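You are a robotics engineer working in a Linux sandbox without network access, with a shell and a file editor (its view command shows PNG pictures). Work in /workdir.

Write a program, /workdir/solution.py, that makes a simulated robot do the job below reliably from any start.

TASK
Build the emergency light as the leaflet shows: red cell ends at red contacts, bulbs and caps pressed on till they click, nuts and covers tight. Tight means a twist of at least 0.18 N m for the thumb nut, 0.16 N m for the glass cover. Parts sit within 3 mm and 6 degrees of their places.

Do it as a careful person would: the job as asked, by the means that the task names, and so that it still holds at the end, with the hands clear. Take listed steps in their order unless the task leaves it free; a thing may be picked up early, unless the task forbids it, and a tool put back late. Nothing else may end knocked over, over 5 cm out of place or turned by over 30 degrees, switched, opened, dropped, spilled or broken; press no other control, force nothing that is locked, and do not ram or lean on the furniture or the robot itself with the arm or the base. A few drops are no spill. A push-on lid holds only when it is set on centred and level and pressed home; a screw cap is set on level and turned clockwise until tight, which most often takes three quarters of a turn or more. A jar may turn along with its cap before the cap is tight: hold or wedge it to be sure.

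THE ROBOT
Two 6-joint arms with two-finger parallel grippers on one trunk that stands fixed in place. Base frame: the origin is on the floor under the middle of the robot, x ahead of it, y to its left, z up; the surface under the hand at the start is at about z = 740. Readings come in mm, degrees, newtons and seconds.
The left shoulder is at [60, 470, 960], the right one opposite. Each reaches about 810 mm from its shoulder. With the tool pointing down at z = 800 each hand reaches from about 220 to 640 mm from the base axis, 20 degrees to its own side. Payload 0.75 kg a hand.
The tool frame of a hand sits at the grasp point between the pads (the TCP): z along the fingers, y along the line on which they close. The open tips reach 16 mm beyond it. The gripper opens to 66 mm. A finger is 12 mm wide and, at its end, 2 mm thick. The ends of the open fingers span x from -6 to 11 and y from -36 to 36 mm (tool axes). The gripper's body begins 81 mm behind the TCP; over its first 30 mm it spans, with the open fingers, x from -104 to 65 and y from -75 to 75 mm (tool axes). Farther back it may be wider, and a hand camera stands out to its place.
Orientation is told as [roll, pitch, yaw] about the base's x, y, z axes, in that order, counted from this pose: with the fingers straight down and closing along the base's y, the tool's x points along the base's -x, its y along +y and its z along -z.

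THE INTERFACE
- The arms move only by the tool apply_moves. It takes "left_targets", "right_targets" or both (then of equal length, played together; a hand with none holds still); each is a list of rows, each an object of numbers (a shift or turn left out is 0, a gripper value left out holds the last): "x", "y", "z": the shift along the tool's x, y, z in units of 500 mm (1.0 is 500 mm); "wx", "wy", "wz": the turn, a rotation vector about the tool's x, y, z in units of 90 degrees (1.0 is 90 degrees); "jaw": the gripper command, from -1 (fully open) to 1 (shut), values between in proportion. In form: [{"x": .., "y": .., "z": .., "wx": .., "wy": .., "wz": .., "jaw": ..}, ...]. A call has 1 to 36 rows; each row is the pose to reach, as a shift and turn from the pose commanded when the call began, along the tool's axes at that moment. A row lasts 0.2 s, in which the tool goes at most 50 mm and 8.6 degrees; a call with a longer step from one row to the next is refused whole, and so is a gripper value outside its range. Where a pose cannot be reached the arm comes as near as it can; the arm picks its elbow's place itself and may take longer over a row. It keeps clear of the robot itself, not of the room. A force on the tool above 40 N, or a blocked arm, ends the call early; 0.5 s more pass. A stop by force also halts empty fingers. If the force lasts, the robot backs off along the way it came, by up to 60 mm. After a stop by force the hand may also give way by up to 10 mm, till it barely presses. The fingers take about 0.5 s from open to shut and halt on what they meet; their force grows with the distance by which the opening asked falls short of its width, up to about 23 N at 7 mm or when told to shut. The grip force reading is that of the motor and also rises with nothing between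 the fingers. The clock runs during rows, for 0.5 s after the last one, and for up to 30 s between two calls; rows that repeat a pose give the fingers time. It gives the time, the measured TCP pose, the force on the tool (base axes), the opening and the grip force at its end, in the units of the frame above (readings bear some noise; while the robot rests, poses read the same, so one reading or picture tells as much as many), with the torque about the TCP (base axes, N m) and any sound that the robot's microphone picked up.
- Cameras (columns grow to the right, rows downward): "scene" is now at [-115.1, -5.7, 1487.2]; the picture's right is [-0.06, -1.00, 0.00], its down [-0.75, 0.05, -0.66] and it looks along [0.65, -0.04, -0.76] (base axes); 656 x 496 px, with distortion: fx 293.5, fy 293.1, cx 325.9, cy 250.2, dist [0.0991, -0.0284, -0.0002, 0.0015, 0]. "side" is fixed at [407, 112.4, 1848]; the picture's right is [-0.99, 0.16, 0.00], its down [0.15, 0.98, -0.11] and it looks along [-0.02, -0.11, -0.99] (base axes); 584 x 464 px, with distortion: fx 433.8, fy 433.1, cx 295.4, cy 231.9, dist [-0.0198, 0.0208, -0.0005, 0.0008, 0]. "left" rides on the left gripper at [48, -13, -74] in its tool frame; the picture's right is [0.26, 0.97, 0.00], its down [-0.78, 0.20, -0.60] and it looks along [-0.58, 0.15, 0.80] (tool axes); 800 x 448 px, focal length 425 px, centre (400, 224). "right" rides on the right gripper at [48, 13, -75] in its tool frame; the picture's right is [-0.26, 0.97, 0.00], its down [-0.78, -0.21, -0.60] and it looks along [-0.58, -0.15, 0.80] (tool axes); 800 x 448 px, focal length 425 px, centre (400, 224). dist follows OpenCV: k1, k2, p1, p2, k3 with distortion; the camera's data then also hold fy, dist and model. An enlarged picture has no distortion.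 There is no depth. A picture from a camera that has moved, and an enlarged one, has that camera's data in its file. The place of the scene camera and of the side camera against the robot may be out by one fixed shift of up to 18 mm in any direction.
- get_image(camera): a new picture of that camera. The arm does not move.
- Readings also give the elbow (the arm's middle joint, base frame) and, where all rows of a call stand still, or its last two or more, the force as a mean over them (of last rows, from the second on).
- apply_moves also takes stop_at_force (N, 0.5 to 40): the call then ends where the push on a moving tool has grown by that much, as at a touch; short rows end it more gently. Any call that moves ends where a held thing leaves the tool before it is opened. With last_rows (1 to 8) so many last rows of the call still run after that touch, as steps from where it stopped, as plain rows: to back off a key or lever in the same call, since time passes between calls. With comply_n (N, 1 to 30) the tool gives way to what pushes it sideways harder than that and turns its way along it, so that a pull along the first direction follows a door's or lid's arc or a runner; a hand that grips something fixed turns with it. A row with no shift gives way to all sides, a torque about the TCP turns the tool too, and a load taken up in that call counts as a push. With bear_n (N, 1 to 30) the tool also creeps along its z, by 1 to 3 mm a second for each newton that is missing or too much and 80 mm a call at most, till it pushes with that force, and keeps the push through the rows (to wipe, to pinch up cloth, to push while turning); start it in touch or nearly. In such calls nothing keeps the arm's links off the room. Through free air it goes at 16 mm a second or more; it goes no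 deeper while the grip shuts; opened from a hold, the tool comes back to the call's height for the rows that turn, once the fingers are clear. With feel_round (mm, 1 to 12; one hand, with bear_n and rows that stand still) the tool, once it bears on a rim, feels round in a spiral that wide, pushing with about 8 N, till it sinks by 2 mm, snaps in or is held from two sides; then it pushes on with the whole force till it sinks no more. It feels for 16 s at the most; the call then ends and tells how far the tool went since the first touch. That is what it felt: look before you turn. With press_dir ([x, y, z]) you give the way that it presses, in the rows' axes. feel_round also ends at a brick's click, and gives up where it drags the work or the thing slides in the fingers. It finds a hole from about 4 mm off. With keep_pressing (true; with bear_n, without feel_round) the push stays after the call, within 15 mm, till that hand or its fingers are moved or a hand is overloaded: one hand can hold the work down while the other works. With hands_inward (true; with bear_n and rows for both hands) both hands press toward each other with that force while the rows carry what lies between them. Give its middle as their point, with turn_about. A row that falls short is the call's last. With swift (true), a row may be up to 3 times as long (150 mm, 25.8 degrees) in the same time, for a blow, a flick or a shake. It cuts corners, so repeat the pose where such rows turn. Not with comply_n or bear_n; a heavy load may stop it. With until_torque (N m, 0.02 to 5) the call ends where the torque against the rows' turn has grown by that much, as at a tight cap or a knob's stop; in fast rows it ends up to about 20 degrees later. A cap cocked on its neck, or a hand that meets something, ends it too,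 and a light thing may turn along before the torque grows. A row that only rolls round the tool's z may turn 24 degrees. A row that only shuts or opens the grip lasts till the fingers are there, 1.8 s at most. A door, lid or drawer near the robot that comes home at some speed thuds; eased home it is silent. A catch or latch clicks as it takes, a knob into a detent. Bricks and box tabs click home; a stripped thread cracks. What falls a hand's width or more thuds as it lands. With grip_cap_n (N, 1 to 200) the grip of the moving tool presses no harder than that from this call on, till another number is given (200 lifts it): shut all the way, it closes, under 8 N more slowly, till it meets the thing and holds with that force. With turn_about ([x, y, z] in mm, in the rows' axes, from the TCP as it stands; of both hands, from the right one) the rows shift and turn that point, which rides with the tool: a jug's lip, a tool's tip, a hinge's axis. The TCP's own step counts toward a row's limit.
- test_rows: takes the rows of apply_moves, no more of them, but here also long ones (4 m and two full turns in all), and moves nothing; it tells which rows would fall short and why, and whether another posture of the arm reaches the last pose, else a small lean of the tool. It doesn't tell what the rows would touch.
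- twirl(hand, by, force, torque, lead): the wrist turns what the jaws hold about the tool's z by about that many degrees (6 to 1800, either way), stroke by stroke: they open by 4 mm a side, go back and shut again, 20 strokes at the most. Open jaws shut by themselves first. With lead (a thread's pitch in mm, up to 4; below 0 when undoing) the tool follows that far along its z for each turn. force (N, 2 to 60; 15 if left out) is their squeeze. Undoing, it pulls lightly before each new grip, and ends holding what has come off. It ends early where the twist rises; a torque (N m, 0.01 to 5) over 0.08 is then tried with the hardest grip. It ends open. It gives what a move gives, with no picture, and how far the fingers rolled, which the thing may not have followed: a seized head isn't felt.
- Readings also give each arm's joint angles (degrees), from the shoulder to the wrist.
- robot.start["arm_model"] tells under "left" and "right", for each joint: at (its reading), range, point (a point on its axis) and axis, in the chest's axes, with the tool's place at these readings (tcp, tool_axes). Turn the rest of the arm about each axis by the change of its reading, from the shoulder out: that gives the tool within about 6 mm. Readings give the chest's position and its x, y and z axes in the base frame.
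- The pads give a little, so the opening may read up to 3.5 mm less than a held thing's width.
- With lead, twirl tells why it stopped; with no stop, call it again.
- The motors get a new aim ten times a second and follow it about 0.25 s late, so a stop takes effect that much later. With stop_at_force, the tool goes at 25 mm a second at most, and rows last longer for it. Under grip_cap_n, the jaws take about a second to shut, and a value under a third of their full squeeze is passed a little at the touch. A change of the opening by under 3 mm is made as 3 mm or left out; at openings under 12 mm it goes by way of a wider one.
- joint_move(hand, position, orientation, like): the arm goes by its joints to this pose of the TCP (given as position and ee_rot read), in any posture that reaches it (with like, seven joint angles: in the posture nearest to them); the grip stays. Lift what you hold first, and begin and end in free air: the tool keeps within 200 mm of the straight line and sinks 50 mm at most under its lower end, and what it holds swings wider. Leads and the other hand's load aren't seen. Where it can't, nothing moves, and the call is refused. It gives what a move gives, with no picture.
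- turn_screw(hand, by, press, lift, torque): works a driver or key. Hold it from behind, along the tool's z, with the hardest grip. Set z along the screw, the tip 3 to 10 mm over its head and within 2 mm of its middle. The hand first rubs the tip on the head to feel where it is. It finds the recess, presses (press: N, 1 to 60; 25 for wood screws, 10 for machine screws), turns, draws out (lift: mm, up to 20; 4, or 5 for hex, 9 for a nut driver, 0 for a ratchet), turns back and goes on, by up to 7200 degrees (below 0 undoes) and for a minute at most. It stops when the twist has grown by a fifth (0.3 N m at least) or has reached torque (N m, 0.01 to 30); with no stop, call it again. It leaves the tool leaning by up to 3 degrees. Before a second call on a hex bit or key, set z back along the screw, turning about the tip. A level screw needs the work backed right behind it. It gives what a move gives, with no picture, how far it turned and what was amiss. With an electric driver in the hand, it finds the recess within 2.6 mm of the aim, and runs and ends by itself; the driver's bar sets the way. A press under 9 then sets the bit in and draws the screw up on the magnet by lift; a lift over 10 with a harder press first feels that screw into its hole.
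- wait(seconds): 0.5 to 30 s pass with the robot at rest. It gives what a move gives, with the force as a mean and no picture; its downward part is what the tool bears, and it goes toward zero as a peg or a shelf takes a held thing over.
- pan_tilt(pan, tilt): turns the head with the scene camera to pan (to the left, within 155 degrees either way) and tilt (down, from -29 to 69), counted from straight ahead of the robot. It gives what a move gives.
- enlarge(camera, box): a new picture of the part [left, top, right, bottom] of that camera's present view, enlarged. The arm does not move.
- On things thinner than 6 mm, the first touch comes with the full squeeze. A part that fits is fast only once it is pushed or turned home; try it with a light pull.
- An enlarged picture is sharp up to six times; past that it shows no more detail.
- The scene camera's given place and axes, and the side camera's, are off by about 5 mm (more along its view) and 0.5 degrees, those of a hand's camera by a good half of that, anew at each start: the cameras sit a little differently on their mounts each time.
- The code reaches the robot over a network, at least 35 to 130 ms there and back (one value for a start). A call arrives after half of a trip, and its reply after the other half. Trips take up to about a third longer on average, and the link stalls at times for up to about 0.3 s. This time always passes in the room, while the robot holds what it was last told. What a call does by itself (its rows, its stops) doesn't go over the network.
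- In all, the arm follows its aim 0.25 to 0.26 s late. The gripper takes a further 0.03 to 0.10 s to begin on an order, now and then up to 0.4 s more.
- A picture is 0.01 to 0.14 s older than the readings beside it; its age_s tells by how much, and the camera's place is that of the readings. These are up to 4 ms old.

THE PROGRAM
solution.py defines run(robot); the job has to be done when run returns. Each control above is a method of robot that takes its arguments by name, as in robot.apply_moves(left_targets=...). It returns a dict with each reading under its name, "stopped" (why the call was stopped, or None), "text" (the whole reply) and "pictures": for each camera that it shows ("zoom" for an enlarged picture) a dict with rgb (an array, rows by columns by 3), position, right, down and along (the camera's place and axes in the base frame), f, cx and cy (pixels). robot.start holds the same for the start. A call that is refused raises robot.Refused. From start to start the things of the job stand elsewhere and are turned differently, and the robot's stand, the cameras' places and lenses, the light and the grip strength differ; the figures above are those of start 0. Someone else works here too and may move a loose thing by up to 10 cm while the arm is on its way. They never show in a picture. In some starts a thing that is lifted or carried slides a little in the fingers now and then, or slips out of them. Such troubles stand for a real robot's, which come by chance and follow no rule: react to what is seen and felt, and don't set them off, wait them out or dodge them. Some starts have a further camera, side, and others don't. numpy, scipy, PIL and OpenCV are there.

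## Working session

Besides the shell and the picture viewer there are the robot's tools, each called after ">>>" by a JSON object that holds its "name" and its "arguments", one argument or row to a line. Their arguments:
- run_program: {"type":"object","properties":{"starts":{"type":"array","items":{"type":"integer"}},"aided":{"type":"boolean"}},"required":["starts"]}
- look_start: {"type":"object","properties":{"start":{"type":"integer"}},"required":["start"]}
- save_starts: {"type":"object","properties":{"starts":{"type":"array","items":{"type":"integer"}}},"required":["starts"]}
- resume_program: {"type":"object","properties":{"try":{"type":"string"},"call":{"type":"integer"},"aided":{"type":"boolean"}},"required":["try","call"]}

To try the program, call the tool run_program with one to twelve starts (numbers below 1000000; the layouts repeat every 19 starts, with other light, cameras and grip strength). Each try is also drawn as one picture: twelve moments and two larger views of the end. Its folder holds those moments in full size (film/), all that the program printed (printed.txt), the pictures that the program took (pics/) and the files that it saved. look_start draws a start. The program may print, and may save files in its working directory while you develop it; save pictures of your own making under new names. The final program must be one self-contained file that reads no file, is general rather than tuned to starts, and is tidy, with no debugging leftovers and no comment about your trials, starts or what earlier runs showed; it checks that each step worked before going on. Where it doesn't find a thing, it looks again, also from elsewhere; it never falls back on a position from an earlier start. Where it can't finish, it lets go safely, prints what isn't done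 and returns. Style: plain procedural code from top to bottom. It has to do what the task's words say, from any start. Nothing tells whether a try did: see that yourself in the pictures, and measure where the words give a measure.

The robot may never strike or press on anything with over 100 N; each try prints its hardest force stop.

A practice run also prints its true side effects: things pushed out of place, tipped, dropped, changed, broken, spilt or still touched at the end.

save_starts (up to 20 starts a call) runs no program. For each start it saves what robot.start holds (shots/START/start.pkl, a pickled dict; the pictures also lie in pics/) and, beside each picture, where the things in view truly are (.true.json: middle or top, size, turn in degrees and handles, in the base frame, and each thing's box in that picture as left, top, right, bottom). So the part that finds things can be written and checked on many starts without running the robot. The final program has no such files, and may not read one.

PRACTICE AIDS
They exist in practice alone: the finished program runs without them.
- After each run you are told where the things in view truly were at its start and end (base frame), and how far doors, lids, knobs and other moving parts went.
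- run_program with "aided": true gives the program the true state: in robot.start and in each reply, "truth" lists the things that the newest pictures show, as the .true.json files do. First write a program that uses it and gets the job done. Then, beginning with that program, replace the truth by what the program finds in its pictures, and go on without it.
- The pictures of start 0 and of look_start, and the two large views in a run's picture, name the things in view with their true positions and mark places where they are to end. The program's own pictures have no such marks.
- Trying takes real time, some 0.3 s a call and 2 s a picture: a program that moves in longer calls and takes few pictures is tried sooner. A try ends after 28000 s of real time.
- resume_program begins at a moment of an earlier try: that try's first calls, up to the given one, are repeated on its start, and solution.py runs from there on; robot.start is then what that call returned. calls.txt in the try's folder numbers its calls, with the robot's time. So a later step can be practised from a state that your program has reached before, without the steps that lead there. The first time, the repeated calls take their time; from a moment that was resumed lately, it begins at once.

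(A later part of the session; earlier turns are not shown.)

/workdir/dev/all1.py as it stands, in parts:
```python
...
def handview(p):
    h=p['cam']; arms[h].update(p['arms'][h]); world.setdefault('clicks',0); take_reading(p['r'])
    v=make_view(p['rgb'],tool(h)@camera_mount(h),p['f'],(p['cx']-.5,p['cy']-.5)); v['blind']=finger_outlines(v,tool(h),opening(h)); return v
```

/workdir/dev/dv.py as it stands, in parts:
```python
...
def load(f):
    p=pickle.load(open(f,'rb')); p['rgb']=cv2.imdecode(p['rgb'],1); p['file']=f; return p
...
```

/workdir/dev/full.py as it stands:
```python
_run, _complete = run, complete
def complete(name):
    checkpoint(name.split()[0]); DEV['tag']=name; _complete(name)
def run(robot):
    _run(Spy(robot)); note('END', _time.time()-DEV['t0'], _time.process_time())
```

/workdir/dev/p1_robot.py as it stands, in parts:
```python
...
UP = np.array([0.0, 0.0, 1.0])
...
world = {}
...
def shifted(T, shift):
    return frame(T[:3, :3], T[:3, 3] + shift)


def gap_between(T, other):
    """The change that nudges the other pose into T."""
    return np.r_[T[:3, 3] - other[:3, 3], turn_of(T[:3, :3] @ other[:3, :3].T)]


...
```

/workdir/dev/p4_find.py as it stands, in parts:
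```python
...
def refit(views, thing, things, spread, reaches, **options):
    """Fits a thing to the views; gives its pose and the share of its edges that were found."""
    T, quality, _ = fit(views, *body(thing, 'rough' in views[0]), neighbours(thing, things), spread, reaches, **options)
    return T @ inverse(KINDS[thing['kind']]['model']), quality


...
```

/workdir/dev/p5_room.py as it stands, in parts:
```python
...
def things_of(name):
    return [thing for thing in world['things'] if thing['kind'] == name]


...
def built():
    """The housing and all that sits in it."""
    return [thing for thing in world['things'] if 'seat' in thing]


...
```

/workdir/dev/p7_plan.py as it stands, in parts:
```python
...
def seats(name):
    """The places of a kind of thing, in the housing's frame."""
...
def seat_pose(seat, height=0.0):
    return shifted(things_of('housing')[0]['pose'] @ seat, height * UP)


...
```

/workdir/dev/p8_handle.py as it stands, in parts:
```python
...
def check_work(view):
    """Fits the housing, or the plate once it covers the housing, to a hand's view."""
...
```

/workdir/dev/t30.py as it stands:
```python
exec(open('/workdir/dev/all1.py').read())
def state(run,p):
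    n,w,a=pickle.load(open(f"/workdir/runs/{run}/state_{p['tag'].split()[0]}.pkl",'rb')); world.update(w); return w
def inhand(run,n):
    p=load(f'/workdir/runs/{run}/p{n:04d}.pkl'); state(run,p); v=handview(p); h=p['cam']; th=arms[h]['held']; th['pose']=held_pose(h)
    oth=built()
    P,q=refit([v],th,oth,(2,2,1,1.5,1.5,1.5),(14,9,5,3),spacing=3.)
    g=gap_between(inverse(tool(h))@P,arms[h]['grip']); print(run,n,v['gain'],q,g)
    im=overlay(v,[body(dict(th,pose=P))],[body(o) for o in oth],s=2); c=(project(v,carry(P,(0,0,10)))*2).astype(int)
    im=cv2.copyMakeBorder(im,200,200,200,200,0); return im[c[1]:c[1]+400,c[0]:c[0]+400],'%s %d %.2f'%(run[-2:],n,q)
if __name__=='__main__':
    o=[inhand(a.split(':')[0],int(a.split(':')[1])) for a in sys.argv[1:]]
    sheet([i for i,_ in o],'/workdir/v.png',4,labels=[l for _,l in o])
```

```bash
cd /workdir && cat > dev/t32.py <<'E'
exec(open('/workdir/dev/t30.py').read().split("if __name__")[0])
def seen(run):
    L=[l.split() for l in open(f'/workdir/runs/{run}/notes.txt')]; goal=None
    for l in L:
        if l[2]=='=====': import re; goal=np.array(re.findall(r'\[([^\]]*)\]',' '.join(l))[1].split(),float)
        if l[2]=='seen': yield int(l[0]),goal
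ims=[];lab=[]
for run in sys.argv[1:]:
  prev=None
  for n,goal in seen(run):
    p=load(f'/workdir/runs/{run}/p{n:04d}.pkl'); name=p['tag']
    state(run,p); v=handview(p); h=p['cam']
    if name=='front plate': th=things_of(name)[0]; th['seat']=seats(name)[0]; th['pose']=seat_pose(th['seat'])
    else:
        S=min(seats(name),key=lambda s:np.linalg.norm(seat_pose(s)[:2,3]-goal)); th=dict(kind=name,seat=S,pose=seat_pose(S)); world['things'].append(th)
    _n=note; note=lambda *a:0
    try: check_work(v)
    except Trouble: print('no work'); continue
    note=_n; P0=th['pose']; row=[]
    for plain in (0,.6):
        v['plain']=plain; res=[]
        for dz in (-4,-2,0,2,4):
            t=dict(th,pose=shifted(P0,dz*UP))
            P,q=refit([v],t,[o for o in built() if o is not th],(.7,.7,.3,.7,.7,1),(6,4,3),spacing=3.); res.append(q)
        row.append(' '.join('%2.0f'%(r*99) for r in res))
    P,q=refit([v],th,built(),(1,1,3,3,3,2),(12,8,5,3),spacing=3.)
    print(run[-2:],n,name[:7].ljust(7),' | '.join(row),'|','%.2f'%q,gap_between(P,P0).round(1))
E
python dev/t32.py 027_start5 027_start2 2>&1 | tail -60
```

```text
t5 64 cell    67 97 93 38 32 | 67 97 95 45 46 | 0.98 [ 0.3 -0.  -1.8  0.   0.4 -0. ]
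t5 84 cell    94 96 95 41 42 | 95 96 96 48 47 | 0.97 [ 0.1 -0.5 -1.9  0.  -0.3 -0.4]
t5 111 cell    96 96 92 35 29 | 97 97 94 42 42 | 0.98 [ 0.1 -0.1 -2.1  0.   0.  -0. ]
t5 135 cell    96 96 88 58 29 | 96 96 88 64 39 | 0.97 [-0.2  0.3 -2.3  0.  -0.2 -0.1]
t5 174 surge m 41 51 80 13 14 | 45 88 85 22 20 | 0.94 [-0.2  0.2 -0.6 -0.2 -0.3  0.6]
t5 224 mains t 21 69 92 80 24 | 34 72 93 84 39 | 0.91 [-0.3 -0.4  0.5  0.4  0.4 -0.1]
t5 261 charger 62 80 95 69 71 | 62 80 95 80 71 | 0.96 [ 0.2 -0.1  0.1  0.1  0.3 -0.6]
t5 289 front p 24 73 87 70 23 | 39 73 88 73 35 | 0.88 [ 0. -0.  0.  0. -0.  0.]
t5 363 thumb n 15 26 53 32 18 | 31 81 85 83 74 | 0.87 [ 0.  -0.5 -0.1  1.1  0.2  0. ]
t5 445 thumb n 52 26 12  5  4 | 72 60 33 35 30 | 0.59 [ 0.2 -0.3 -1.4  1.   0.5 -0. ]
t5 465 green c  0  4 12 11 10 | 11 13 40 18 34 | 0.32 [-0.1  0.1  0.  -0.2 -0.1  0. ]
t5 494 red cap  9 17 39 90 86 | 27 40 55 90 84 | 0.90 [ 0.2  0.2  1.3 -0.2  0.3  0. ]
t5 520 bulb    17 29 81 69 60 | 17 31 82 85 68 | 0.83 [ 0.2  0.2  0.2 -0.3  0.6  0. ]
t5 556 bulb    24 25 56 47 32 | 41 45 76 66 54 | 0.74 [-0.3 -0.4  1.4  0.9 -0.8 -0. ]
t5 600 reflect 10 30 61 58 33 | 53 47 78 87 48 | 0.88 [ 0.4 -0.5  1.4  0.6 -0.  -0. ]
t5 624 reflect 36 49 54 65 49 | 53 53 71 80 64 | 0.93 [-0.3  0.3  2.  -0.6  1.6 -0. ]
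t5 663 glass c 24 42 73 92 25 | 32 26 77 92 40 | 0.96 [ 0.  -0.1  1.6  1.4  0.2 -0. ]
t5 720 glass c 18 40 85 95 20 | 32 40 87 95 27 | 0.93 [-0.2 -0.   1.1  0.2 -1.  -0. ]
t2 72 cell    56 53 39 28 51 | 61 58 49 38 57 | 0.84 [ 0.8 -0.3 -0.5  0.2  2.2  0.2]
t2 94 cell    70 97 81 38 31 | 71 97 88 51 44 | 0.98 [ 0.3  0.1 -2.2  0.   0.1  0.1]
t2 116 cell    96 96 61 43 39 | 96 96 64 45 34 | 0.97 [-0.2  0.5 -2.2  0.1  0.6 -0.1]
t2 151 cell    96 67 53 44 46 | 96 69 64 50 53 | 0.97 [ 0.9 -0.8 -2.8 -0.   0.  -0.3]
t2 192 surge m 45 55 75 21 14 | 50 58 90 38 34 | 0.94 [ 0.2  0.4  0.2 -0.3  0.1  0.3]
t2 235 mains t 16 51 84 86 74 | 30 58 91 87 79 | 0.91 [ 0.2  0.1  1.  -0.4  0.9  0. ]
t2 267 charger 72 73 68 94 94 | 78 73 94 94 94 | 0.95 [-0.2 -0.   0.5  0.2 -0.5  0.5]
t2 295 front p 28 71 89 74 31 | 39 73 90 77 38 | 0.91 [ 0.  0.  0.  0. -0. -0.]
t2 387 thumb n 15 33 56 39 27 | 30 77 83 78 43 | 0.90 [ 0.1 -0.4 -0.2  1.2  0.2 -0. ]
t2 470 thumb n 46 37 25 20 15 | 72 60 43 39 38 | 0.63 [ 0.  -0.2 -1.3  0.7  0.3 -0. ]
t2 490 green c  0  0  0  0  0 |  0  0  0  0  0 | 0.00 [0. 0. 0. 0. 0. 0.]
t2 534 red cap 20 32 46 91 42 | 25 51 53 91 44 | 0.92 [ 0.1  0.   1.3  0.1  0.2 -0. ]
t2 557 bulb    29 35 81 62 43 | 41 48 91 79 64 | 0.82 [-0.   0.   0.9  0.2  0.2 -0. ]
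t2 604 bulb    28 31 61 75 65 | 41 31 71 78 68 | 0.90 [-0.1  0.2  0.7  0.4  0.7 -0. ]
t2 634 reflect  8 17 50 62 35 | 29 60 92 98 60 | 0.99 [ 0.5 -0.3  1.5  0.2 -0.2 -0. ]
t2 654 reflect 24 29 36 78 78 | 60 50 60 84 83 | 0.91 [-0.   0.7  2.4  0.5  1.7  0. ]
t2 697 glass c 22 28 51 83 22 | 40 39 70 88 32 | 0.89 [ 0.1 -0.3  2.   1.2  0.3  0. ]
t2 756 glass c 28 39 73 92 24 | 36 45 76 93 27 | 0.91 [-0.2 -0.1  1.3  0.4 -0.8 -0. ]
```

```bash
cd /workdir && cat dev/t28.py
```

```text
exec(open('dev/all1.py').read())
n,W,A=pickle.load(open('runs/015_start0/state_bearings.pkl','rb')); world.update(W)
for h in HANDS: arms[h].update(A[h]); arms[h]['trim']*=0
pl=world['room']['plan']; note=lambda *a:0
for s in map(int,sys.argv[1:]):
    st=pickle.load(open(f'shots/{s}/start.pkl','rb')); th=[]
    for t in truths(s):
        k=[k for k in KINDS if k in t['name']]
        if k: th.append(dict(kind=k[0],pose=level(*t['centre'][:2],t['foot_top_z'][0],t['yaw'])))
    world['things']=th; c=things_of('glass cover')[0]
    th.append(dict(c,pose=shifted(c['pose'],(60,-110,0))))
    things_of('housing')[0]['seat']=np.eye(4); world['stand']=dict(things_of('front plate')[0])
    def remap():
        H=np.zeros(pl['seen'].shape); m=np.zeros(H.shape,np.uint8)
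        cv2.fillConvexPoly(m,project(pl,carry(levelled(world['stand']['pose'],740),[(-85,-56,0),(85,-56,0),(85,56,0),(-85,56,0)])).astype(np.int32),1)
        if loose('front plate'): m*=0
        H[m>0]=12; world['room']=dict(plan=pl,heights=H,bare=(H==0)&~(cv2.dilate(covered(pl,world['things']).astype(np.uint8),np.ones((15,15)))>0))
    o=''; t0=time.time()
    for k in ORDER:
        if k in('cell','thumb nut'): remap()
        if not things_of(k): continue
        o+=' |'+k[:3]
        for _ in range(12):
            if not free_seats(k): break
            try: p=choose(k)
            except Trouble as e:
                o+=' FAIL'; p=dict(thing=loose(k)[0],goal=seat_pose(free_seats(k)[0]))
            else: o+=' %s%s%.0f/%.0f'%('D' if 'shift' in p else '~' if 'relay' in p else '',p['hand'][0],np.degrees(np.arccos(-p['grip'][2,2])),p['cost'])
            if 'shift' in p: o+=str((p['goal']-support()['pose'])[:2,3].astype(int)); move_work(p['goal'])
            elif 'relay' in p: p['thing'].update(pose=p['goal'],relayed=True)
            else: p['thing'].update(pose=p['goal'],seat=inverse(seat_pose(np.eye(4)))@p['goal'])
    print(s,o,'%.0fs'%(time.time()-t0),flush=True)
```

```bash
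cd /workdir && ls dev && cat dev/mk.sh && wc -l dev/p*.py dev/harness.py dev/full.py && cat dev/p1*.py
```

```text
all0.py
all1.py
base0.py
dv.py
e1.py
e10.py
e11.py
e12.py
e13.py
e14.py
e15.py
e16.py
e17.py
e18.py
e19.py
e2.py
e20.py
e3.py
e4.py
e5.py
e6.py
e7.py
e8.py
e9.py
full.py
h5.py
harness.py
jl.py
kin.py
mk.sh
models0.py
mv.py
p1_robot.py
p2_vision.py
p3_shapes.py
p4_find.py
p5_room.py
p6_calib.py
p7_plan.py
p8_handle.py
p9_job.py
sh.py
t1.py
t10.py
t11.py
t12.py
t13.py
t14.py
t15.py
t16.py
t17.py
t18.py
t19.py
t2.py
t20.py
t21.py
t22.py
t23.py
t24.py
t25.py
t26.py
t27.py
t28.py
t29.py
t3.py
t30.py
t31.py
t32.py
t4.py
t5.py
t6.py
t7.py
t8.py
t9.py
vis.py
cd /workdir; cat dev/p[0-9]_*.py dev/harness.py dev/$1.py > solution.py; python -m pyflakes solution.py 2>/dev/null | head; python -c "import ast;ast.parse(open('/workdir/solution.py').read())"
  289 dev/p1_robot.py
  231 dev/p2_vision.py
   69 dev/p3_shapes.py
  155 dev/p4_find.py
  138 dev/p5_room.py
  171 dev/p6_calib.py
  180 dev/p7_plan.py
  240 dev/p8_handle.py
  103 dev/p9_job.py
   50 dev/harness.py
    5 dev/full.py
 1631 total
import cv2
import numpy as np
from scipy.optimize import least_squares
from scipy.spatial.transform import Rotation as Rot

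# ---------------------------------------------------------------- poses and kinematics

HANDS = ('left', 'right')
SIDE = {'left': 1.0, 'right': -1.0}
SHOULDER = {hand: np.array([60.0, 470.0 * SIDE[hand], 960.0]) for hand in HANDS}
UPPER_ARM, FOREARM, PALM, ELBOW_BEND = 305.83, 300.05, 199.7, 11.22
TABLE_Z = 740.0
UP = np.array([0.0, 0.0, 1.0])
FINGERS_DOWN = np.diag([-1.0, 1.0, -1.0])

world = {}
arms = {hand: {} for hand in HANDS}


class Trouble(Exception):
    """A step has not worked."""


def turn(x=0.0, y=0.0, z=0.0):
    """The rotation matrix of a rotation vector in degrees."""
    return cv2.Rodrigues(np.radians([float(x), float(y), float(z)]))[0]


def turn_of(R):
    return Rot.from_matrix(R).as_rotvec(degrees=True)


def frame(R=np.eye(3), p=(0, 0, 0)):
    T = np.eye(4)
    T[:3, :3], T[:3, 3] = R, p
    return T


def level(x, y, z, yaw=0.0):
    return frame(turn(z=yaw), (x, y, z))


def heading(T):
    return np.degrees(np.arctan2(T[1, 0] - T[0, 1], T[0, 0] + T[1, 1]))


def inverse(T):
    return frame(T[:3, :3].T, -T[:3, :3].T @ T[:3, 3])


def carry(T, points):
    return np.asarray(points, float) @ T[:3, :3].T + T[:3, 3]


def nudged(T, change):
    """A pose shifted (mm) and turned (degrees) along and about the base's axes."""
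    return frame(turn(*change[3:]) @ T[:3, :3], T[:3, 3] + change[:3])


def shifted(T, shift):
    return frame(T[:3, :3], T[:3, 3] + shift)


def gap_between(T, other):
    """The change that nudges the other pose into T."""
    return np.r_[T[:3, 3] - other[:3, 3], turn_of(T[:3, :3] @ other[:3, :3].T)]


def forward(hand, q):
    s = SIDE[hand]
    swing = turn(z=-s * q[0])
    upper, fore = swing @ turn(y=q[1] + ELBOW_BEND), swing @ turn(y=q[1] + q[2])
    R = fore @ turn(z=-s * q[3]) @ turn(y=q[4]) @ turn(z=-s * q[5])
    return frame(R, SHOULDER[hand] + upper[:, 2] * UPPER_ARM + fore[:, 2] * FOREARM + R[:, 2] * PALM)


def backward(hand, T):
    s = SIDE[hand]
    wrist = T[:3, 3] - T[:3, 2] * PALM - SHOULDER[hand]
    bend = np.arccos(np.clip((wrist @ wrist - UPPER_ARM ** 2 - FOREARM ** 2) / (2 * UPPER_ARM * FOREARM), -1, 1))
    swing = np.arctan2(wrist[1], wrist[0])
    lean = np.arctan2(np.hypot(*wrist[:2]), wrist[2]) - np.arctan2(FOREARM * np.sin(bend), UPPER_ARM + FOREARM * np.cos(bend))
    M = (turn(z=np.degrees(swing)) @ turn(y=np.degrees(lean + bend))).T @ T[:3, :3]
    q = [-s * swing, lean, bend, -s * np.arctan2(M[1, 2], M[0, 2]), np.arccos(np.clip(M[2, 2], -1, 1)), -s * np.arctan2(M[2, 1], -M[2, 0])]
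    return np.degrees(q) + (0, -ELBOW_BEND, ELBOW_BEND, 0, 0, 0)


def levers(hand, q, point=(0, 0, 0)):
    """How a point that rides with the tool shifts and turns for one degree of each joint."""
    ride = frame(p=point)
    return np.array([gap_between(forward(hand, q + 0.01 * e) @ ride, forward(hand, q) @ ride) / 0.01 for e in np.eye(6)]).T


def true_pose(hand, q, trim=None):
    """Where the tool truly is at these joint readings. The trim holds six joint offsets and a shift of the shoulder."""
    trim = arms[hand]['trim'] if trim is None else trim
    return shifted(forward(hand, q + trim[:6]), trim[6:9])


def camera_mount(hand, trim=None):
    trim = arms[hand]['trim'] if trim is None else trim
    return nudged(arms[hand]['mount'], trim[9:])


def joints_for(hand, T):
    trim = arms[hand]['trim']
    return backward(hand, shifted(T, -trim[6:9])) - trim[:6]


def reachable(hand, T):
    q = joints_for(hand, T)
    return bool((q > (-100, -40, 30, -85, 12, -168)).all() and (q < (100, 69, 160, 85, 120, 168)).all())


# ---------------------------------------------------------------- moving the arms

STIFFNESS = np.array([0.75, 4.6, 4.0, 1.36, 0.65, 0.18])  # N m for each degree that a joint stays off its aim


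def ask(control, **arguments):
    reply = getattr(world['robot'], control)(**arguments)
    if 'left_position' in reply:
        take_reading(reply)
    return reply


def take_reading(reply):
    """Notes the joint readings, made finer by the reading of the tool's pose, and any click."""
    world['reading'] = reply
    world['clicks'] += 'snap' in str(reply.get('heard'))
    weight = np.array([0.5, 0.5, 0.5, 1, 1, 1])
    for hand in HANDS:
        q = np.delete(reply[hand + '_joint angles'], 2)
        J = levers(hand, q) * weight[:, None]
        arms[hand]['q'] = q + np.linalg.solve(J.T @ J + np.eye(6), J.T @ (gap_between(read_pose(hand), forward(hand, q)) * weight))


def read_pose(hand):
    angles = world['reading'][hand + '_ee_rot']
    return frame(Rot.from_euler('xyz', angles, degrees=True).as_matrix() @ FINGERS_DOWN, world['reading'][hand + '_position'])


def joints(hand):
    return arms[hand]['q']


def tool(hand):
    return true_pose(hand, joints(hand))


def opening(hand):
    return world['reading'][hand + '_finger_gap']


def play_of(hand, q):
    """By how much each joint stays off its aim when it turns up and when it turns down: sag, less or plus friction."""
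    outward = forward(hand, q)[:3, 2] @ turn(z=-SIDE[hand] * q[0])[:, 0]
    elbow_load = np.sin(np.radians(q[1] + q[2])) + 0.4 * outward
    shoulder_load = np.sin(np.radians(q[1] + ELBOW_BEND)) + 0.7 * elbow_load
    return (np.array([-0.15, 0.2 * shoulder_load, 0.0, -0.1, -0.24, -0.15]),
            np.array([0.15, 1.4 * shoulder_load, 0.9 * elbow_load, 0.1, 0.16, 0.15]))


def resting_aim(hand):
    """The aim under which no joint is about to slip either way."""
    return joints(hand) - np.mean(play_of(hand, joints(hand)), 0)


def infer_aim(hand, before):
    """In free air a joint rests within its play, and at its edge if it has just turned. That keeps the noted aim true."""
    q = joints(hand)
    rising, falling = play_of(hand, q)
    lag = np.clip(q - arms[hand]['aim'], rising, falling)
    moved = np.clip((np.abs(q - before) - 0.1) / 0.4, 0, 0.8)
    arms[hand]['aim'] = q - lag - (np.where(q > before, rising, falling) - lag) * moved


def send(hand, rows, aim, gap=None, **options):
    """Plays rows that end at the given aim; gives the reply."""
    if gap is not None:
        rows = [dict(row, jaw=float(np.clip(1 - gap / 33, -1, 1))) for row in rows]
    reply = ask('apply_moves', **{hand + '_targets': rows}, **options)
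    astray = reply['stopped'] or 'out of reach' in reply['text'] or 'bear_n' in options
    arms[hand]['aim'] = joints(hand) if astray else np.array(aim)
    return reply


def play(hand, path, gap=None, **options):
    """Sends the arm's aim through a list of joint angles."""
    steps = [inverse(forward(hand, arms[hand]['aim'])) @ forward(hand, q) for q in path]
    rows = [dict(zip(('x', 'y', 'z', 'wx', 'wy', 'wz'), np.r_[T[:3, 3] / 500, turn_of(T[:3, :3]) / 90].tolist())) for T in steps]
    return send(hand, rows, path[-1], gap, **options)


def joint_path(hand, last, stride):
    """Even steps from the present aim to another one, the last of them twice."""
    first = arms[hand]['aim']
    count = rows_needed(hand, first, last, stride)
    return [first + (last - first) * (i + 1) / count for i in range(count)] + [last]


def rows_needed(hand, first, last, stride):
    poses = [forward(hand, first + (last - first) * s) for s in np.linspace(0, 1, 9)]
    steps = np.array([gap_between(a, b) for a, b in zip(poses, poses[1:])])
    return int(8 * max(np.linalg.norm(steps[:, :3], axis=1).max() / stride, np.linalg.norm(steps[:, 3:], axis=1).max() / 8)) + 1


def travel(hand, T, gap=None):
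    """A long move through free air, joint by joint."""
    goal, before = joints_for(hand, T), joints(hand)
    path = joint_path(hand, goal - np.where(goal > before, *play_of(hand, goal)), 42)
    for i in range(0, len(path), 36):
        if play(hand, path[i:i + 36], gap)['stopped']:
            raise Trouble(f'the {hand} hand was stopped on its way')
    infer_aim(hand, before)


def slide(hand, T, gap=None, stride=20.0, free=True):
    """A short straight move that takes up the play of each joint as it goes. Unless free, it may end in touch."""
    before = now = joints(hand)
    start = tool(hand)
    change = gap_between(T, start)
    count = min(int(max(np.linalg.norm(change[:3]) / stride, np.linalg.norm(change[3:]) / 5)) + 1, 35)
    path, lag = [], now - arms[hand]['aim']
    for i in range(count):
        q = joints_for(hand, nudged(start, change * (i + 1) / count))
        lag = lag + (np.where(q > now, *play_of(hand, q)) - lag) * np.clip(np.abs(q - now) / 0.15, 0, 0.9)
        path.append(q - lag)
        now = q
    if play(hand, path + path[-1:], gap)['stopped']:
        raise Trouble(f'the {hand} hand was stopped')
    if free:
        infer_aim(hand, before)


def settle(hand, T, within, tries):
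    """Corrects the tool's place until the readings say that it is there."""
    for _ in range(tries):
        if np.linalg.norm(gap_between(T, tool(hand)) * (1, 1, 0.6, 1, 1, 1)) < within:
            return
        slide(hand, T)


def tow(hand, T):
    """Moves the tool against a drag: each joint's aim runs ahead by as much as that takes."""
    for _ in range(40):
        miss = gap_between(T, tool(hand))
        if np.linalg.norm(miss[:2]) < 4:
            break
        step = joints_for(hand, nudged(tool(hand), miss * min(0.7, 25 / np.linalg.norm(miss[:3])))) - joints(hand)
        if play(hand, joint_path(hand, arms[hand]['aim'] + step, 8))['stopped']:
            break
    relax(hand)


def bear_down(hand, point, force):
    """Presses straight down with a point of the tool: each joint's aim is set off by as much as its share of the load takes."""
    torques = -force * np.degrees(levers(hand, joints(hand) + arms[hand]['trim'][:6], point)[2]) / 1000
    play(hand, joint_path(hand, resting_aim(hand) + torques / STIFFNESS, 10) + [resting_aim(hand) + torques / STIFFNESS])


def relax(hand):
    play(hand, joint_path(hand, resting_aim(hand), 15))


def roll(hand, by, step, sink=0.0, **options):
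    """Rolls the tool clockwise by so many degrees, while it sinks along its axis."""
    shares = np.linspace(0, 1, int(abs(by) / step) + 2)[1:]
    aim = backward(hand, forward(hand, arms[hand]['aim']) @ frame(p=sink * UP)) - np.eye(6)[5] * SIDE[hand] * by
    return send(hand, [dict(wz=by * share / 90, z=sink * share / 500) for share in shares.tolist()], aim, **options)


def set_jaws(hand, gap):
    play(hand, [arms[hand]['aim']] * 3, gap)
    return opening(hand)


def wake(robot):
    """Reads how the cameras sit on the hands; they are trimmed later."""
    world.update(robot=robot, scene=robot.start['pictures']['scene'], scene_shift=np.zeros(3), things=[], clicks=0)
    take_reading(robot.start)
    for hand in HANDS:
        picture = robot.start['pictures'][hand]
        arms[hand].update(trim=np.zeros(15), mount=inverse(read_pose(hand)) @ camera_pose(picture), aim=resting_aim(hand), held=None)


def camera_pose(picture):
    axes = np.c_[picture['right'], picture['down'], picture['along']]
    return frame(Rot.from_matrix(axes).as_matrix(), picture['position'])
```

```bash
cd /workdir && cat dev/p2*.py dev/p3*.py
```

```text
# ---------------------------------------------------------------- fitting shapes to pictures

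# Materials, with their usual colours on a face that looks up and on one that looks sideways.
TABLE, ORANGE, FLOOR, BLACK, RED, GREEN, BLUE, STEEL, BRASS, WHITE, YELLOW, GLASS, MIRROR, SHADE, HIDDEN = range(15)
COLOURS = np.array([
    [(75, 130, 175), (60, 105, 145)], [(225, 165, 55), (150, 98, 30)], [(175, 175, 172), (120, 120, 118)],
    [(42, 42, 42), (24, 24, 26)], [(205, 48, 42), (150, 32, 28)], [(50, 160, 65), (35, 115, 45)],
    [(48, 72, 175), (22, 38, 105)], [(200, 200, 205), (120, 115, 110)], [(225, 185, 70), (105, 95, 30)],
    [(215, 215, 210), (150, 152, 152)], [(215, 195, 50), (150, 135, 35)], [(75, 88, 85), (60, 70, 68)],
    [(70, 115, 160), (70, 115, 160)], [(40, 50, 60), (40, 55, 72)], [(30, 30, 30), (30, 30, 30)]], np.float32)


def box(material, x, y, z0, z1, half_x, half_y):
    return (0, x, y, z0, z1, half_x, half_y, material)


def tube(material, x, y, z0, z1, outer, inner=0.0):
    return (1, x, y, z0, z1, outer, inner, material)


def features(rgb):
    """Brightness and two hues, such that exposure shifts only the first."""
    c = np.log(np.asarray(rgb, np.float32) + 14)
    return np.stack([c.mean(-1) * 0.8, c[..., 0] - c[..., 1], c[..., 1] - c[..., 2]], -1)


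def table_gain(rgb):
    """How bright a picture is, and how it is tinged, judged by the blue table top."""
    small = rgb[::4, ::4].reshape(-1, 3).astype(float) + 1
    red, green, blue = small.T
    table = small[(blue > 70) & (blue > 1.12 * green) & (green > 1.2 * red) & (blue < 1.75 * green) & (green < 2.6 * red)]
    if len(table) < 150:
        return np.ones(3)
    gain = np.median(table[table[:, 1] >= np.percentile(table[:, 1], 30)], 0) / COLOURS[TABLE, 0]
    return gain[1] * (gain / gain[1]) ** 0.5


def make_view(rgb, T, f, centre, gain=None):
    """A picture with its camera and the tints that the materials have in its light."""
    gain = table_gain(rgb) if gain is None else gain
    return dict(T=T, f=f, c=np.array(centre, float), rgb=rgb, tint=features(rgb), gain=gain,
                tints=features(np.minimum(COLOURS * gain, 252)), blind=[], margin=5, plain=0.0)


def project(view, points):
    local = carry(inverse(view['T']), points)
    return local[..., :2] / np.maximum(local[..., 2:], 1.0) * view['f'] + view['c']


def rays(view, pixels):
    flat = (np.asarray(pixels, float) - view['c']) / view['f']
    return np.concatenate([flat, np.ones(flat.shape[:-1] + (1,))], -1) @ view['T'][:3, :3].T


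def on_level(view, pixels, z):
    """The points at height z that the pixels show."""
    D, eye = rays(view, pixels), view['T'][:3, 3]
    return eye + D * (z - eye[2]) / np.minimum(D[..., 2:], -0.05)


def cast(view, things, pixels):
    """What the given pixels show of things = [(solids, pose)]: depth, material, side face or not, thing."""
    D0 = rays(view, pixels)
    depth = np.full(len(D0), np.inf)
    material, side, owner = np.full(len(D0), TABLE), np.zeros(len(D0), int), np.full(len(D0), -1)
    for number, (solids, T) in enumerate(things):
        eye, D = carry(inverse(T), view['T'][:3, 3]), D0 @ T[:3, :3] + 1e-12
        flat = D[:, 0] ** 2 + D[:, 1] ** 2
        for is_round, x, y, z0, z1, a, b, stuff in solids:
            ox, oy = eye[0] - x, eye[1] - y
            ta, tb = (z0 - eye[2]) / D[:, 2], (z1 - eye[2]) / D[:, 2]
            cap_in, cap_out = np.minimum(ta, tb), np.maximum(ta, tb)
            if is_round:
                mid = -(ox * D[:, 0] + oy * D[:, 1]) / flat
                miss = ox * ox + oy * oy - mid * mid * flat
                half = np.sqrt(np.maximum(a * a - miss, 0) / flat)
                wall_in, wall_out = mid - half, mid + half
            else:
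                cx, cy = -ox / D[:, 0], -oy / D[:, 1]
                hx, hy = a / np.abs(D[:, 0]), b / np.abs(D[:, 1])
                wall_in, wall_out = np.maximum(cx - hx, cy - hy), np.minimum(cx + hx, cy + hy)
            t, out = np.maximum(cap_in, wall_in), np.minimum(cap_out, wall_out)
            if is_round and b > 0:
                half = np.sqrt(np.maximum(b * b - miss, 0) / flat)
                t = np.where(np.abs(t - mid) < half, mid + half, t)
            hit = (t < out) & (t > 0) & (t < depth)
            depth[hit], material[hit], owner[hit] = t[hit], int(stuff), number
            side[hit] = t[hit] > cap_in[hit]
    for hull in view['blind']:
        edge = np.roll(hull, -1, 0) - hull
        offset = pixels[:, None, :] - hull
        inside = (edge[:, 0] * offset[..., 1] - edge[:, 1] * offset[..., 0] > -view['margin'] * np.linalg.norm(edge, axis=1)).all(1)
        material[inside] = HIDDEN
    height, width = view['tint'].shape[:2]
    material[(pixels < 2).any(1) | (pixels[:, 0] > width - 3) | (pixels[:, 1] > height - 3)] = HIDDEN
    return depth, material, side, owner


def outline(solids, eye, step):
    """Points on the edges and round silhouettes of the solids, with their tangents."""
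    points, tangents, recipe = [], [], []
    def line(a, b, k):
        a, b = np.array(a, float), np.array(b, float)
        n = int(np.linalg.norm(b - a) / step + 0.6)
        if n:
            points.append(a + np.outer((np.arange(n) + 0.5) / n, b - a))
            tangents.append(np.tile((b - a) / np.linalg.norm(b - a), (n, 1)))
            recipe.append(np.full(n, k))
    for k, (is_round, x, y, z0, z1, a, b, _) in enumerate(solids):
        levels = (z0, z1) if z1 - z0 > 0.3 else (z1,)
        if is_round:
            for radius in (a, b) if b > 0 else (a,):
                n = max(10, int(6.3 * radius / step))
                c, s = np.cos(np.arange(n) * 2 * np.pi / n), np.sin(np.arange(n) * 2 * np.pi / n)
                for z in levels:
                    points.append(np.c_[x + radius * c, y + radius * s, np.full(n, z)])
                    tangents.append(np.c_[-s, c, np.zeros(n)])
                    recipe.append(np.full(n, k))
            away = np.hypot(eye[0] - x, eye[1] - y)
            for sign in (-1, 1) if away > a else ():
                angle = np.arctan2(eye[1] - y, eye[0] - x) + sign * np.arccos(a / away)
                px, py = x + a * np.cos(angle), y + a * np.sin(angle)
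                line((px, py, z0), (px, py, z1), k)
        else:
            corners = [(x - a, y - b), (x + a, y - b), (x + a, y + b), (x - a, y + b)]
            for first, second in zip(corners, corners[1:] + corners[:1]):
                line(first + (z0,), first + (z1,), k)
                for z in levels:
                    line(first + (z,), second + (z,), k)
    return np.concatenate(points), np.concatenate(tangents), np.concatenate(recipe)


def visible_edges(view, solids, T, others, spacing=6.0):
    """The edge points of a thing that the view shows, their normals in the picture and the colours on their two sides."""
    eye = carry(inverse(T), view['T'][:3, 3])
    points, tangents, recipe = outline(solids, eye, spacing * np.linalg.norm(eye) / view['f'])
    pixels = project(view, carry(T, points))
    keep = ((pixels > 0) & (pixels < view['tint'].shape[1::-1])).all(1)
    points, tangents, pixels, recipe = points[keep], tangents[keep], pixels[keep], recipe[keep]
    along = project(view, carry(T, points + 0.1 * tangents)) - pixels
    normals = along[:, ::-1] * (1, -1) / (np.linalg.norm(along, axis=1)[:, None] + 1e-9)
    probes = np.concatenate([pixels + d * normals for d in (-0.15, 0.15, -2.0, 2.0)])
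    depth, material, side, _ = (a.reshape(4, -1) for a in cast(view, [(solids, T)] + list(others), probes))
    own = carry(inverse(view['T']), carry(T, points))[:, 2]
    slack = 1.0 + 3.5 * solids[recipe, 0] * np.abs(tangents[:, 2])
    keep = (np.abs(depth[:2] - own).min(0) < slack) & (depth[:2].min(0) > own - slack) & (material != HIDDEN).all(0)
    keep &= (material[0] != material[1]) & (material[:2] == material[2:]).all(0)
    keep &= np.linalg.norm(along, axis=1) > 0.03 * view['f'] / own
    return points[keep], normals[keep], view['tints'][material[2], side[2]][keep], view['tints'][material[3], side[3]][keep], recipe[keep]


def sample(image, pixels):
    return cv2.remap(image, pixels.astype(np.float32), None, cv2.INTER_LINEAR, borderMode=cv2.BORDER_REPLICATE)


def edge_strength(before, after, tint_a, tint_b):
    """From 0 to 1: how much the colours on two sides of a place look like the edge between two tints.

    Shadows and glints upset brightness, so a clear change of hue counts by itself too.
    """
    best = 0
    for weight in np.float32([(1, 1, 1), (0.12, 1, 1)]):
        wanted, step = (tint_b - tint_a) * weight, (after - before) * weight
        size = np.maximum(np.linalg.norm(wanted, axis=-1), 0.25)
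        rise = np.maximum((step * wanted).sum(-1), 0) / size
        best = np.maximum(best, np.tanh(rise / size * 1.6) * (rise / (np.linalg.norm(step, axis=-1) + 0.03)) ** 2)
    stray = (((before - tint_a) * (0.5, 1, 1)) ** 2 + ((after - tint_b) * (0.5, 1, 1)) ** 2).sum(-1)
    return best * np.exp(-stray * 0.9)


def find_edges(view, pixels, normals, tint_a, tint_b, reach):
    """Looks across each expected edge for the real one; gives its offset in pixels and its strength."""
    offsets = np.arange(-reach - 3, reach + 3.1, 0.5)
    along = normals[:, None, ::-1] * (1, -1)
    line = pixels[:, None] + normals[:, None] * offsets[:, None]
    strip = sum(sample(view['rgb'], line + d * along).astype(np.float32) for d in (-1.2, 0, 1.2)) / 3
    tint = features(strip)
    strength = edge_strength(tint[:, :-8], tint[:, 8:], tint_a[:, None], tint_b[:, None])
    strength = np.maximum(strength, view['plain'] * np.tanh(((tint[:, 8:] - tint[:, :-8]) ** 2).sum(-1) / 0.1))
    slope = np.linalg.norm(strip[:, 6:-2] - strip[:, 2:-6], axis=-1)
    offsets = offsets[4:-4]
    peak = (slope[:, 1:-1] >= slope[:, :-2]) & (slope[:, 1:-1] > slope[:, 2:])
    score = peak * strength[:, 1:-1] * np.exp(-0.5 * (offsets[1:-1] / (1.3 * reach)) ** 2)
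    row, best = np.arange(len(pixels)), score.argmax(1) + 1
    low, top, high = slope[row, best - 1], slope[row, best], slope[row, best + 1]
    shift = np.clip(0.5 * (high - low) / np.maximum(2 * top - low - high, 1e-6), -0.5, 0.5)
    return offsets[best] + 0.5 * shift, strength[row, best] * peak[row, best - 1]


def shift_search(view, solids, T, others, reach, stride, most=200):
    """Slides the expected edges over the picture, up to reach pixels; gives the best match and the pose for it."""
    points, normals, tint_a, tint_b, _ = visible_edges(view, solids, T, others, 4.0)
    if len(points) < 8:
        return 0.0, T
    pick = np.linspace(0, len(points) - 1, min(len(points), most)).astype(int)
    pixels, gap = project(view, carry(T, points[pick])), normals[pick] * (0.8 + 0.6 * stride)
    line = np.arange(-reach, reach + 0.1, stride)
    shifts = np.stack(np.meshgrid(line, line), -1).reshape(-1, 1, 2)
    before, after = sample(view['tint'], pixels - gap + shifts), sample(view['tint'], pixels + gap + shifts)
    score = edge_strength(before, after, tint_a[pick], tint_b[pick]).mean(1)
    middle = carry(T, points[pick].mean(0))
    moved = on_level(view, project(view, middle) + shifts[score.argmax(), 0], middle[2])
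    return float(score.max()), shifted(T, moved - middle)


def fit(views, solids, T, others=(), spread=(20, 20, 20, 5, 5, 5), reaches=(12, 6, 3), prior=None, spacing=5.0):
    """Moves a shape till its edges lie on those in the views; gives the pose, the share of edges found and how well they fix it."""
    prior, spread = T if prior is None else prior, np.array(spread, float)
    for reach in reaches:
        found = []
        for view in views:
            points, normals, tint_a, tint_b, _ = visible_edges(view, solids, T, others, spacing)
            if len(points):
                pixels = project(view, carry(T, points))
                offset, strength = find_edges(view, pixels, normals, tint_a, tint_b, reach)
                found.append((view, points, normals, (pixels * normals).sum(1) + offset, strength))
        if sum(len(f[1]) for f in found) < 12:
            return prior, 0.0, np.zeros((6, 6))
        strength = np.concatenate([f[4] for f in found])

        def misfit(pose):
            return np.concatenate([(project(v, carry(pose, p)) * n).sum(1) - at for v, p, n, at, _ in found])
        for scale in np.geomspace(reach * 0.6, max(0.7, reach * 0.15), 5):
            miss = misfit(T)
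            J = np.stack([(misfit(nudged(T, 0.01 * e)) - miss) / 0.01 for e in np.eye(6)], 1)
            weight = strength / (1 + (miss / scale) ** 2) ** 2 / (3 * scale) ** 2
            firmness = J.T * weight @ J
            T = nudged(T, -np.linalg.solve(firmness + np.diag(spread ** -2), J.T * weight @ miss + gap_between(T, prior) / spread ** 2))
    return T, float(np.sum((np.abs(misfit(T)) < 1.5) & (strength > 0.15)) / (len(strength) + 4)), firmness


# ---------------------------------------------------------------- the things of the job, in mm

FLOOR_Z, WALL_Z, STUD_X, LAMP_X, PEG_Y, PLATE_Z, BLOCK_Z = 12.6, 44.0, 130.0, 62.0, 16.0, 4.0, 19.9
CELL_X = (-86.0, -53.0, -20.0, 13.0)
POCKETS = {'surge module': (83.0, 28.0, 11.6, 14.6), 'mains terminal': (83.0, -26.0, 11.6, 18.6), 'charger module': (46.0, 0.0, 9.6, 35.6)}
ALONG_X = frame(turn(y=90), (0, 0, 9))


def housing_shape():
    solids = [box(FLOOR, 0, 0, 4.5, FLOOR_Z, 111, 56)]
    for s in (-1, 1):
        solids += [box(ORANGE, 0, 58 * s, 4, WALL_Z, 115, 2), box(ORANGE, 113 * s, 0, 4, WALL_Z, 2, 60),
                   box(ORANGE, 122.5 * s, 0, 30.5, WALL_Z, 7.5, 12), tube(ORANGE, STUD_X * s, 0, 30.5, WALL_Z, 12),
                   tube(STEEL, STUD_X * s, 0, WALL_Z, 59.8, 3)]
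        for i, x in enumerate(CELL_X):
            solids.append(box(RED if (s > 0) == (i % 2 == 0) else BLACK, x, 36.27 * s, FLOOR_Z, FLOOR_Z + 14.4, 7.56, 2.65))
            solids += [box(BLACK, x + side, 22 * s, FLOOR_Z, FLOOR_Z + 8.7, 1.25, 2.7) for side in (-10.9, 10.9)]
        for x, y, a, b in POCKETS.values():
            solids += [box(BLACK, x + (a + 0.87) * s, y, FLOOR_Z, FLOOR_Z + 4.05, 0.87, b + 1.73),
                       box(BLACK, x, y + (b + 0.87) * s, FLOOR_Z, FLOOR_Z + 4.05, a + 1.73, 0.87)]
    return solids


def plate_shape():
    solids = [box(ORANGE, 0, 0, 0, PLATE_Z, 115, 60), box(ORANGE, 0, 0, PLATE_Z, BLOCK_Z, 12, 28), box(RED, 0, -42.2, PLATE_Z, PLATE_Z + 0.1, 15, 6)]
    for s in (-1, 1):
        solids += [box(ORANGE, 120.6 * s, 0, 0, PLATE_Z, 5.6, 12), tube(ORANGE, STUD_X * s, 0, 0, PLATE_Z, 12, 4),
                   box(ORANGE, 128.1 * s, 7.9, 0, PLATE_Z, 1.9, 4.1), box(ORANGE, 128.1 * s, -7.9, 0, PLATE_Z, 1.9, 4.1),
                   tube(ORANGE, LAMP_X * s, 0, PLATE_Z, 13.7, 24, 21.3), tube(STEEL, LAMP_X * s, 0, 13.7, 13.8, 24, 21.3),
                   tube(WHITE, LAMP_X * s, 0, PLATE_Z, 11, 6), tube(STEEL, 0, PEG_Y * s, BLOCK_Z, 25.6, 3.4),
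                   tube(GREEN if s > 0 else RED, 0, PEG_Y * s, BLOCK_Z, BLOCK_Z + 0.1, 10.4)]
    return solids


def part(solids, half, height, keys, count, fold, model=np.eye(4), rough=None):
    """Half sizes and height as it stands, telling materials, how many there are, and after how many degrees it looks the same."""
    return dict(solids=np.array(solids, float), rough=np.array(rough or solids, float), half=half, height=height, keys=keys, count=count, fold=fold, model=model)


KINDS = {
    'housing': part(housing_shape(), (142, 60), 44, [ORANGE, FLOOR], 1, 360),
    'front plate': part(plate_shape(), (142, 60), 20, [ORANGE], 1, 360),
    'cell': part([tube(TABLE, 0, 0, -32.4, -32.3, 8.9), tube(GREEN, 0, 0, -32.3, 20.6, 9), tube(RED, 0, 0, 20.6, 32.3, 9)],
                 (32.5, 9), 18, [GREEN], 4, 360, ALONG_X),
    'charger module': part([box(BLACK, 0, 0, 0, 27.3, 8.95, 34.95)], (9, 35), 28, [BLACK], 1, 180),
    'surge module': part([box(BLUE, 0, 0, 0, 23.7, 10.9, 13.9)], (11, 14), 24, [BLUE], 1, 180),
    'mains terminal': part([box(WHITE, 0, 0, 0, 17.9, 10.9, 17.9)] + [tube(BRASS, x, y, 17.9, 18.6, 3.2) for x in (-5, 5) for y in (-11, 0, 11)],
                           (11, 18), 18, [WHITE], 1, 180),
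    'thumb nut': part([tube(BRASS, 0, 0, 13, 23.5, 12.55, 3.7), tube(BLACK, 0, 0, 13, 23.4, 3.7), tube(BRASS, 0, 0, 2.5, 13, 7.3), tube(BRASS, 0, 0, 0, 2.5, 8.9)],
                      (12.8, 12.8), 24, [BRASS], 2, 0),
    'green cap': part([tube(GREEN, 0, 0, 0, 12.5, 7.5), tube(GREEN, 0, 0, 12.5, 15.2, 5.7), tube(GREEN, 0, 0, 15.2, 16.5, 3)], (7.5, 7.5), 17, [GREEN], 1, 0),
    'red cap': part([tube(RED, 0, 0, 0, 11.8, 9.5), tube(RED, 0, 0, 11.8, 14.8, 7.5)], (9.5, 9.5), 15, [RED], 1, 0),
    'bulb': part([tube(WHITE, 0, 0, 0, 25.8, 14.85), tube(YELLOW, 0, 0, 25.8, 25.9, 8.25)], (15, 15), 26, [WHITE, YELLOW], 2, 0),
    'reflector': part([tube(MIRROR, 0, 0, 0, 33.9, 20.5, 19.6), tube(SHADE, 0, 0, 0, 33.9, 19.6, 18.65), tube(STEEL, 0, 0, 33.9, 34, 20.5, 18.65),
                       tube(SHADE, 0, 0, 0, 1, 18.65, 16.6)],
                      (20.5, 20.5), 34, [SHADE, BLACK], 2, 0, rough=[tube(TABLE, 0, 0, 0, 33.9, 19.4), tube(SHADE, 0, 0, 33.9, 34, 19.4)]),
    'glass cover': part([tube(BLACK, 0, 0, 0, 20, 27.7), tube(BLACK, 0, 0, 20, 39.9, 28.1), tube(GLASS, 0, 0, 39.9, 40, 23.6)],
                        (28.5, 28.5), 40, [BLACK, GLASS], 2, 0)}

# A finger as two convex pieces: the blade and the knuckle, with y counted from its gripping face.
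FINGER = (np.array([(x, y, 16) for x in (-3.3, 8.5) for y in (0, 2)] + [(x, y, -55) for x in (-16.5, 26) for y in (0.5, 27)], float),
          np.array([(23, 3, -38.5), (23, 15, -38.5), (34, 3, -58), (34, 48, -58), (-10, 3, -55), (-10, 34, -55)], float))


def finger_outlines(view, T, gap):
    return [cv2.convexHull(project(view, carry(T, (piece + (0, gap / 2, 0)) * (1, s, 1))).astype(np.float32))[:, 0]
            for piece in FINGER for s in (-1, 1)]
```

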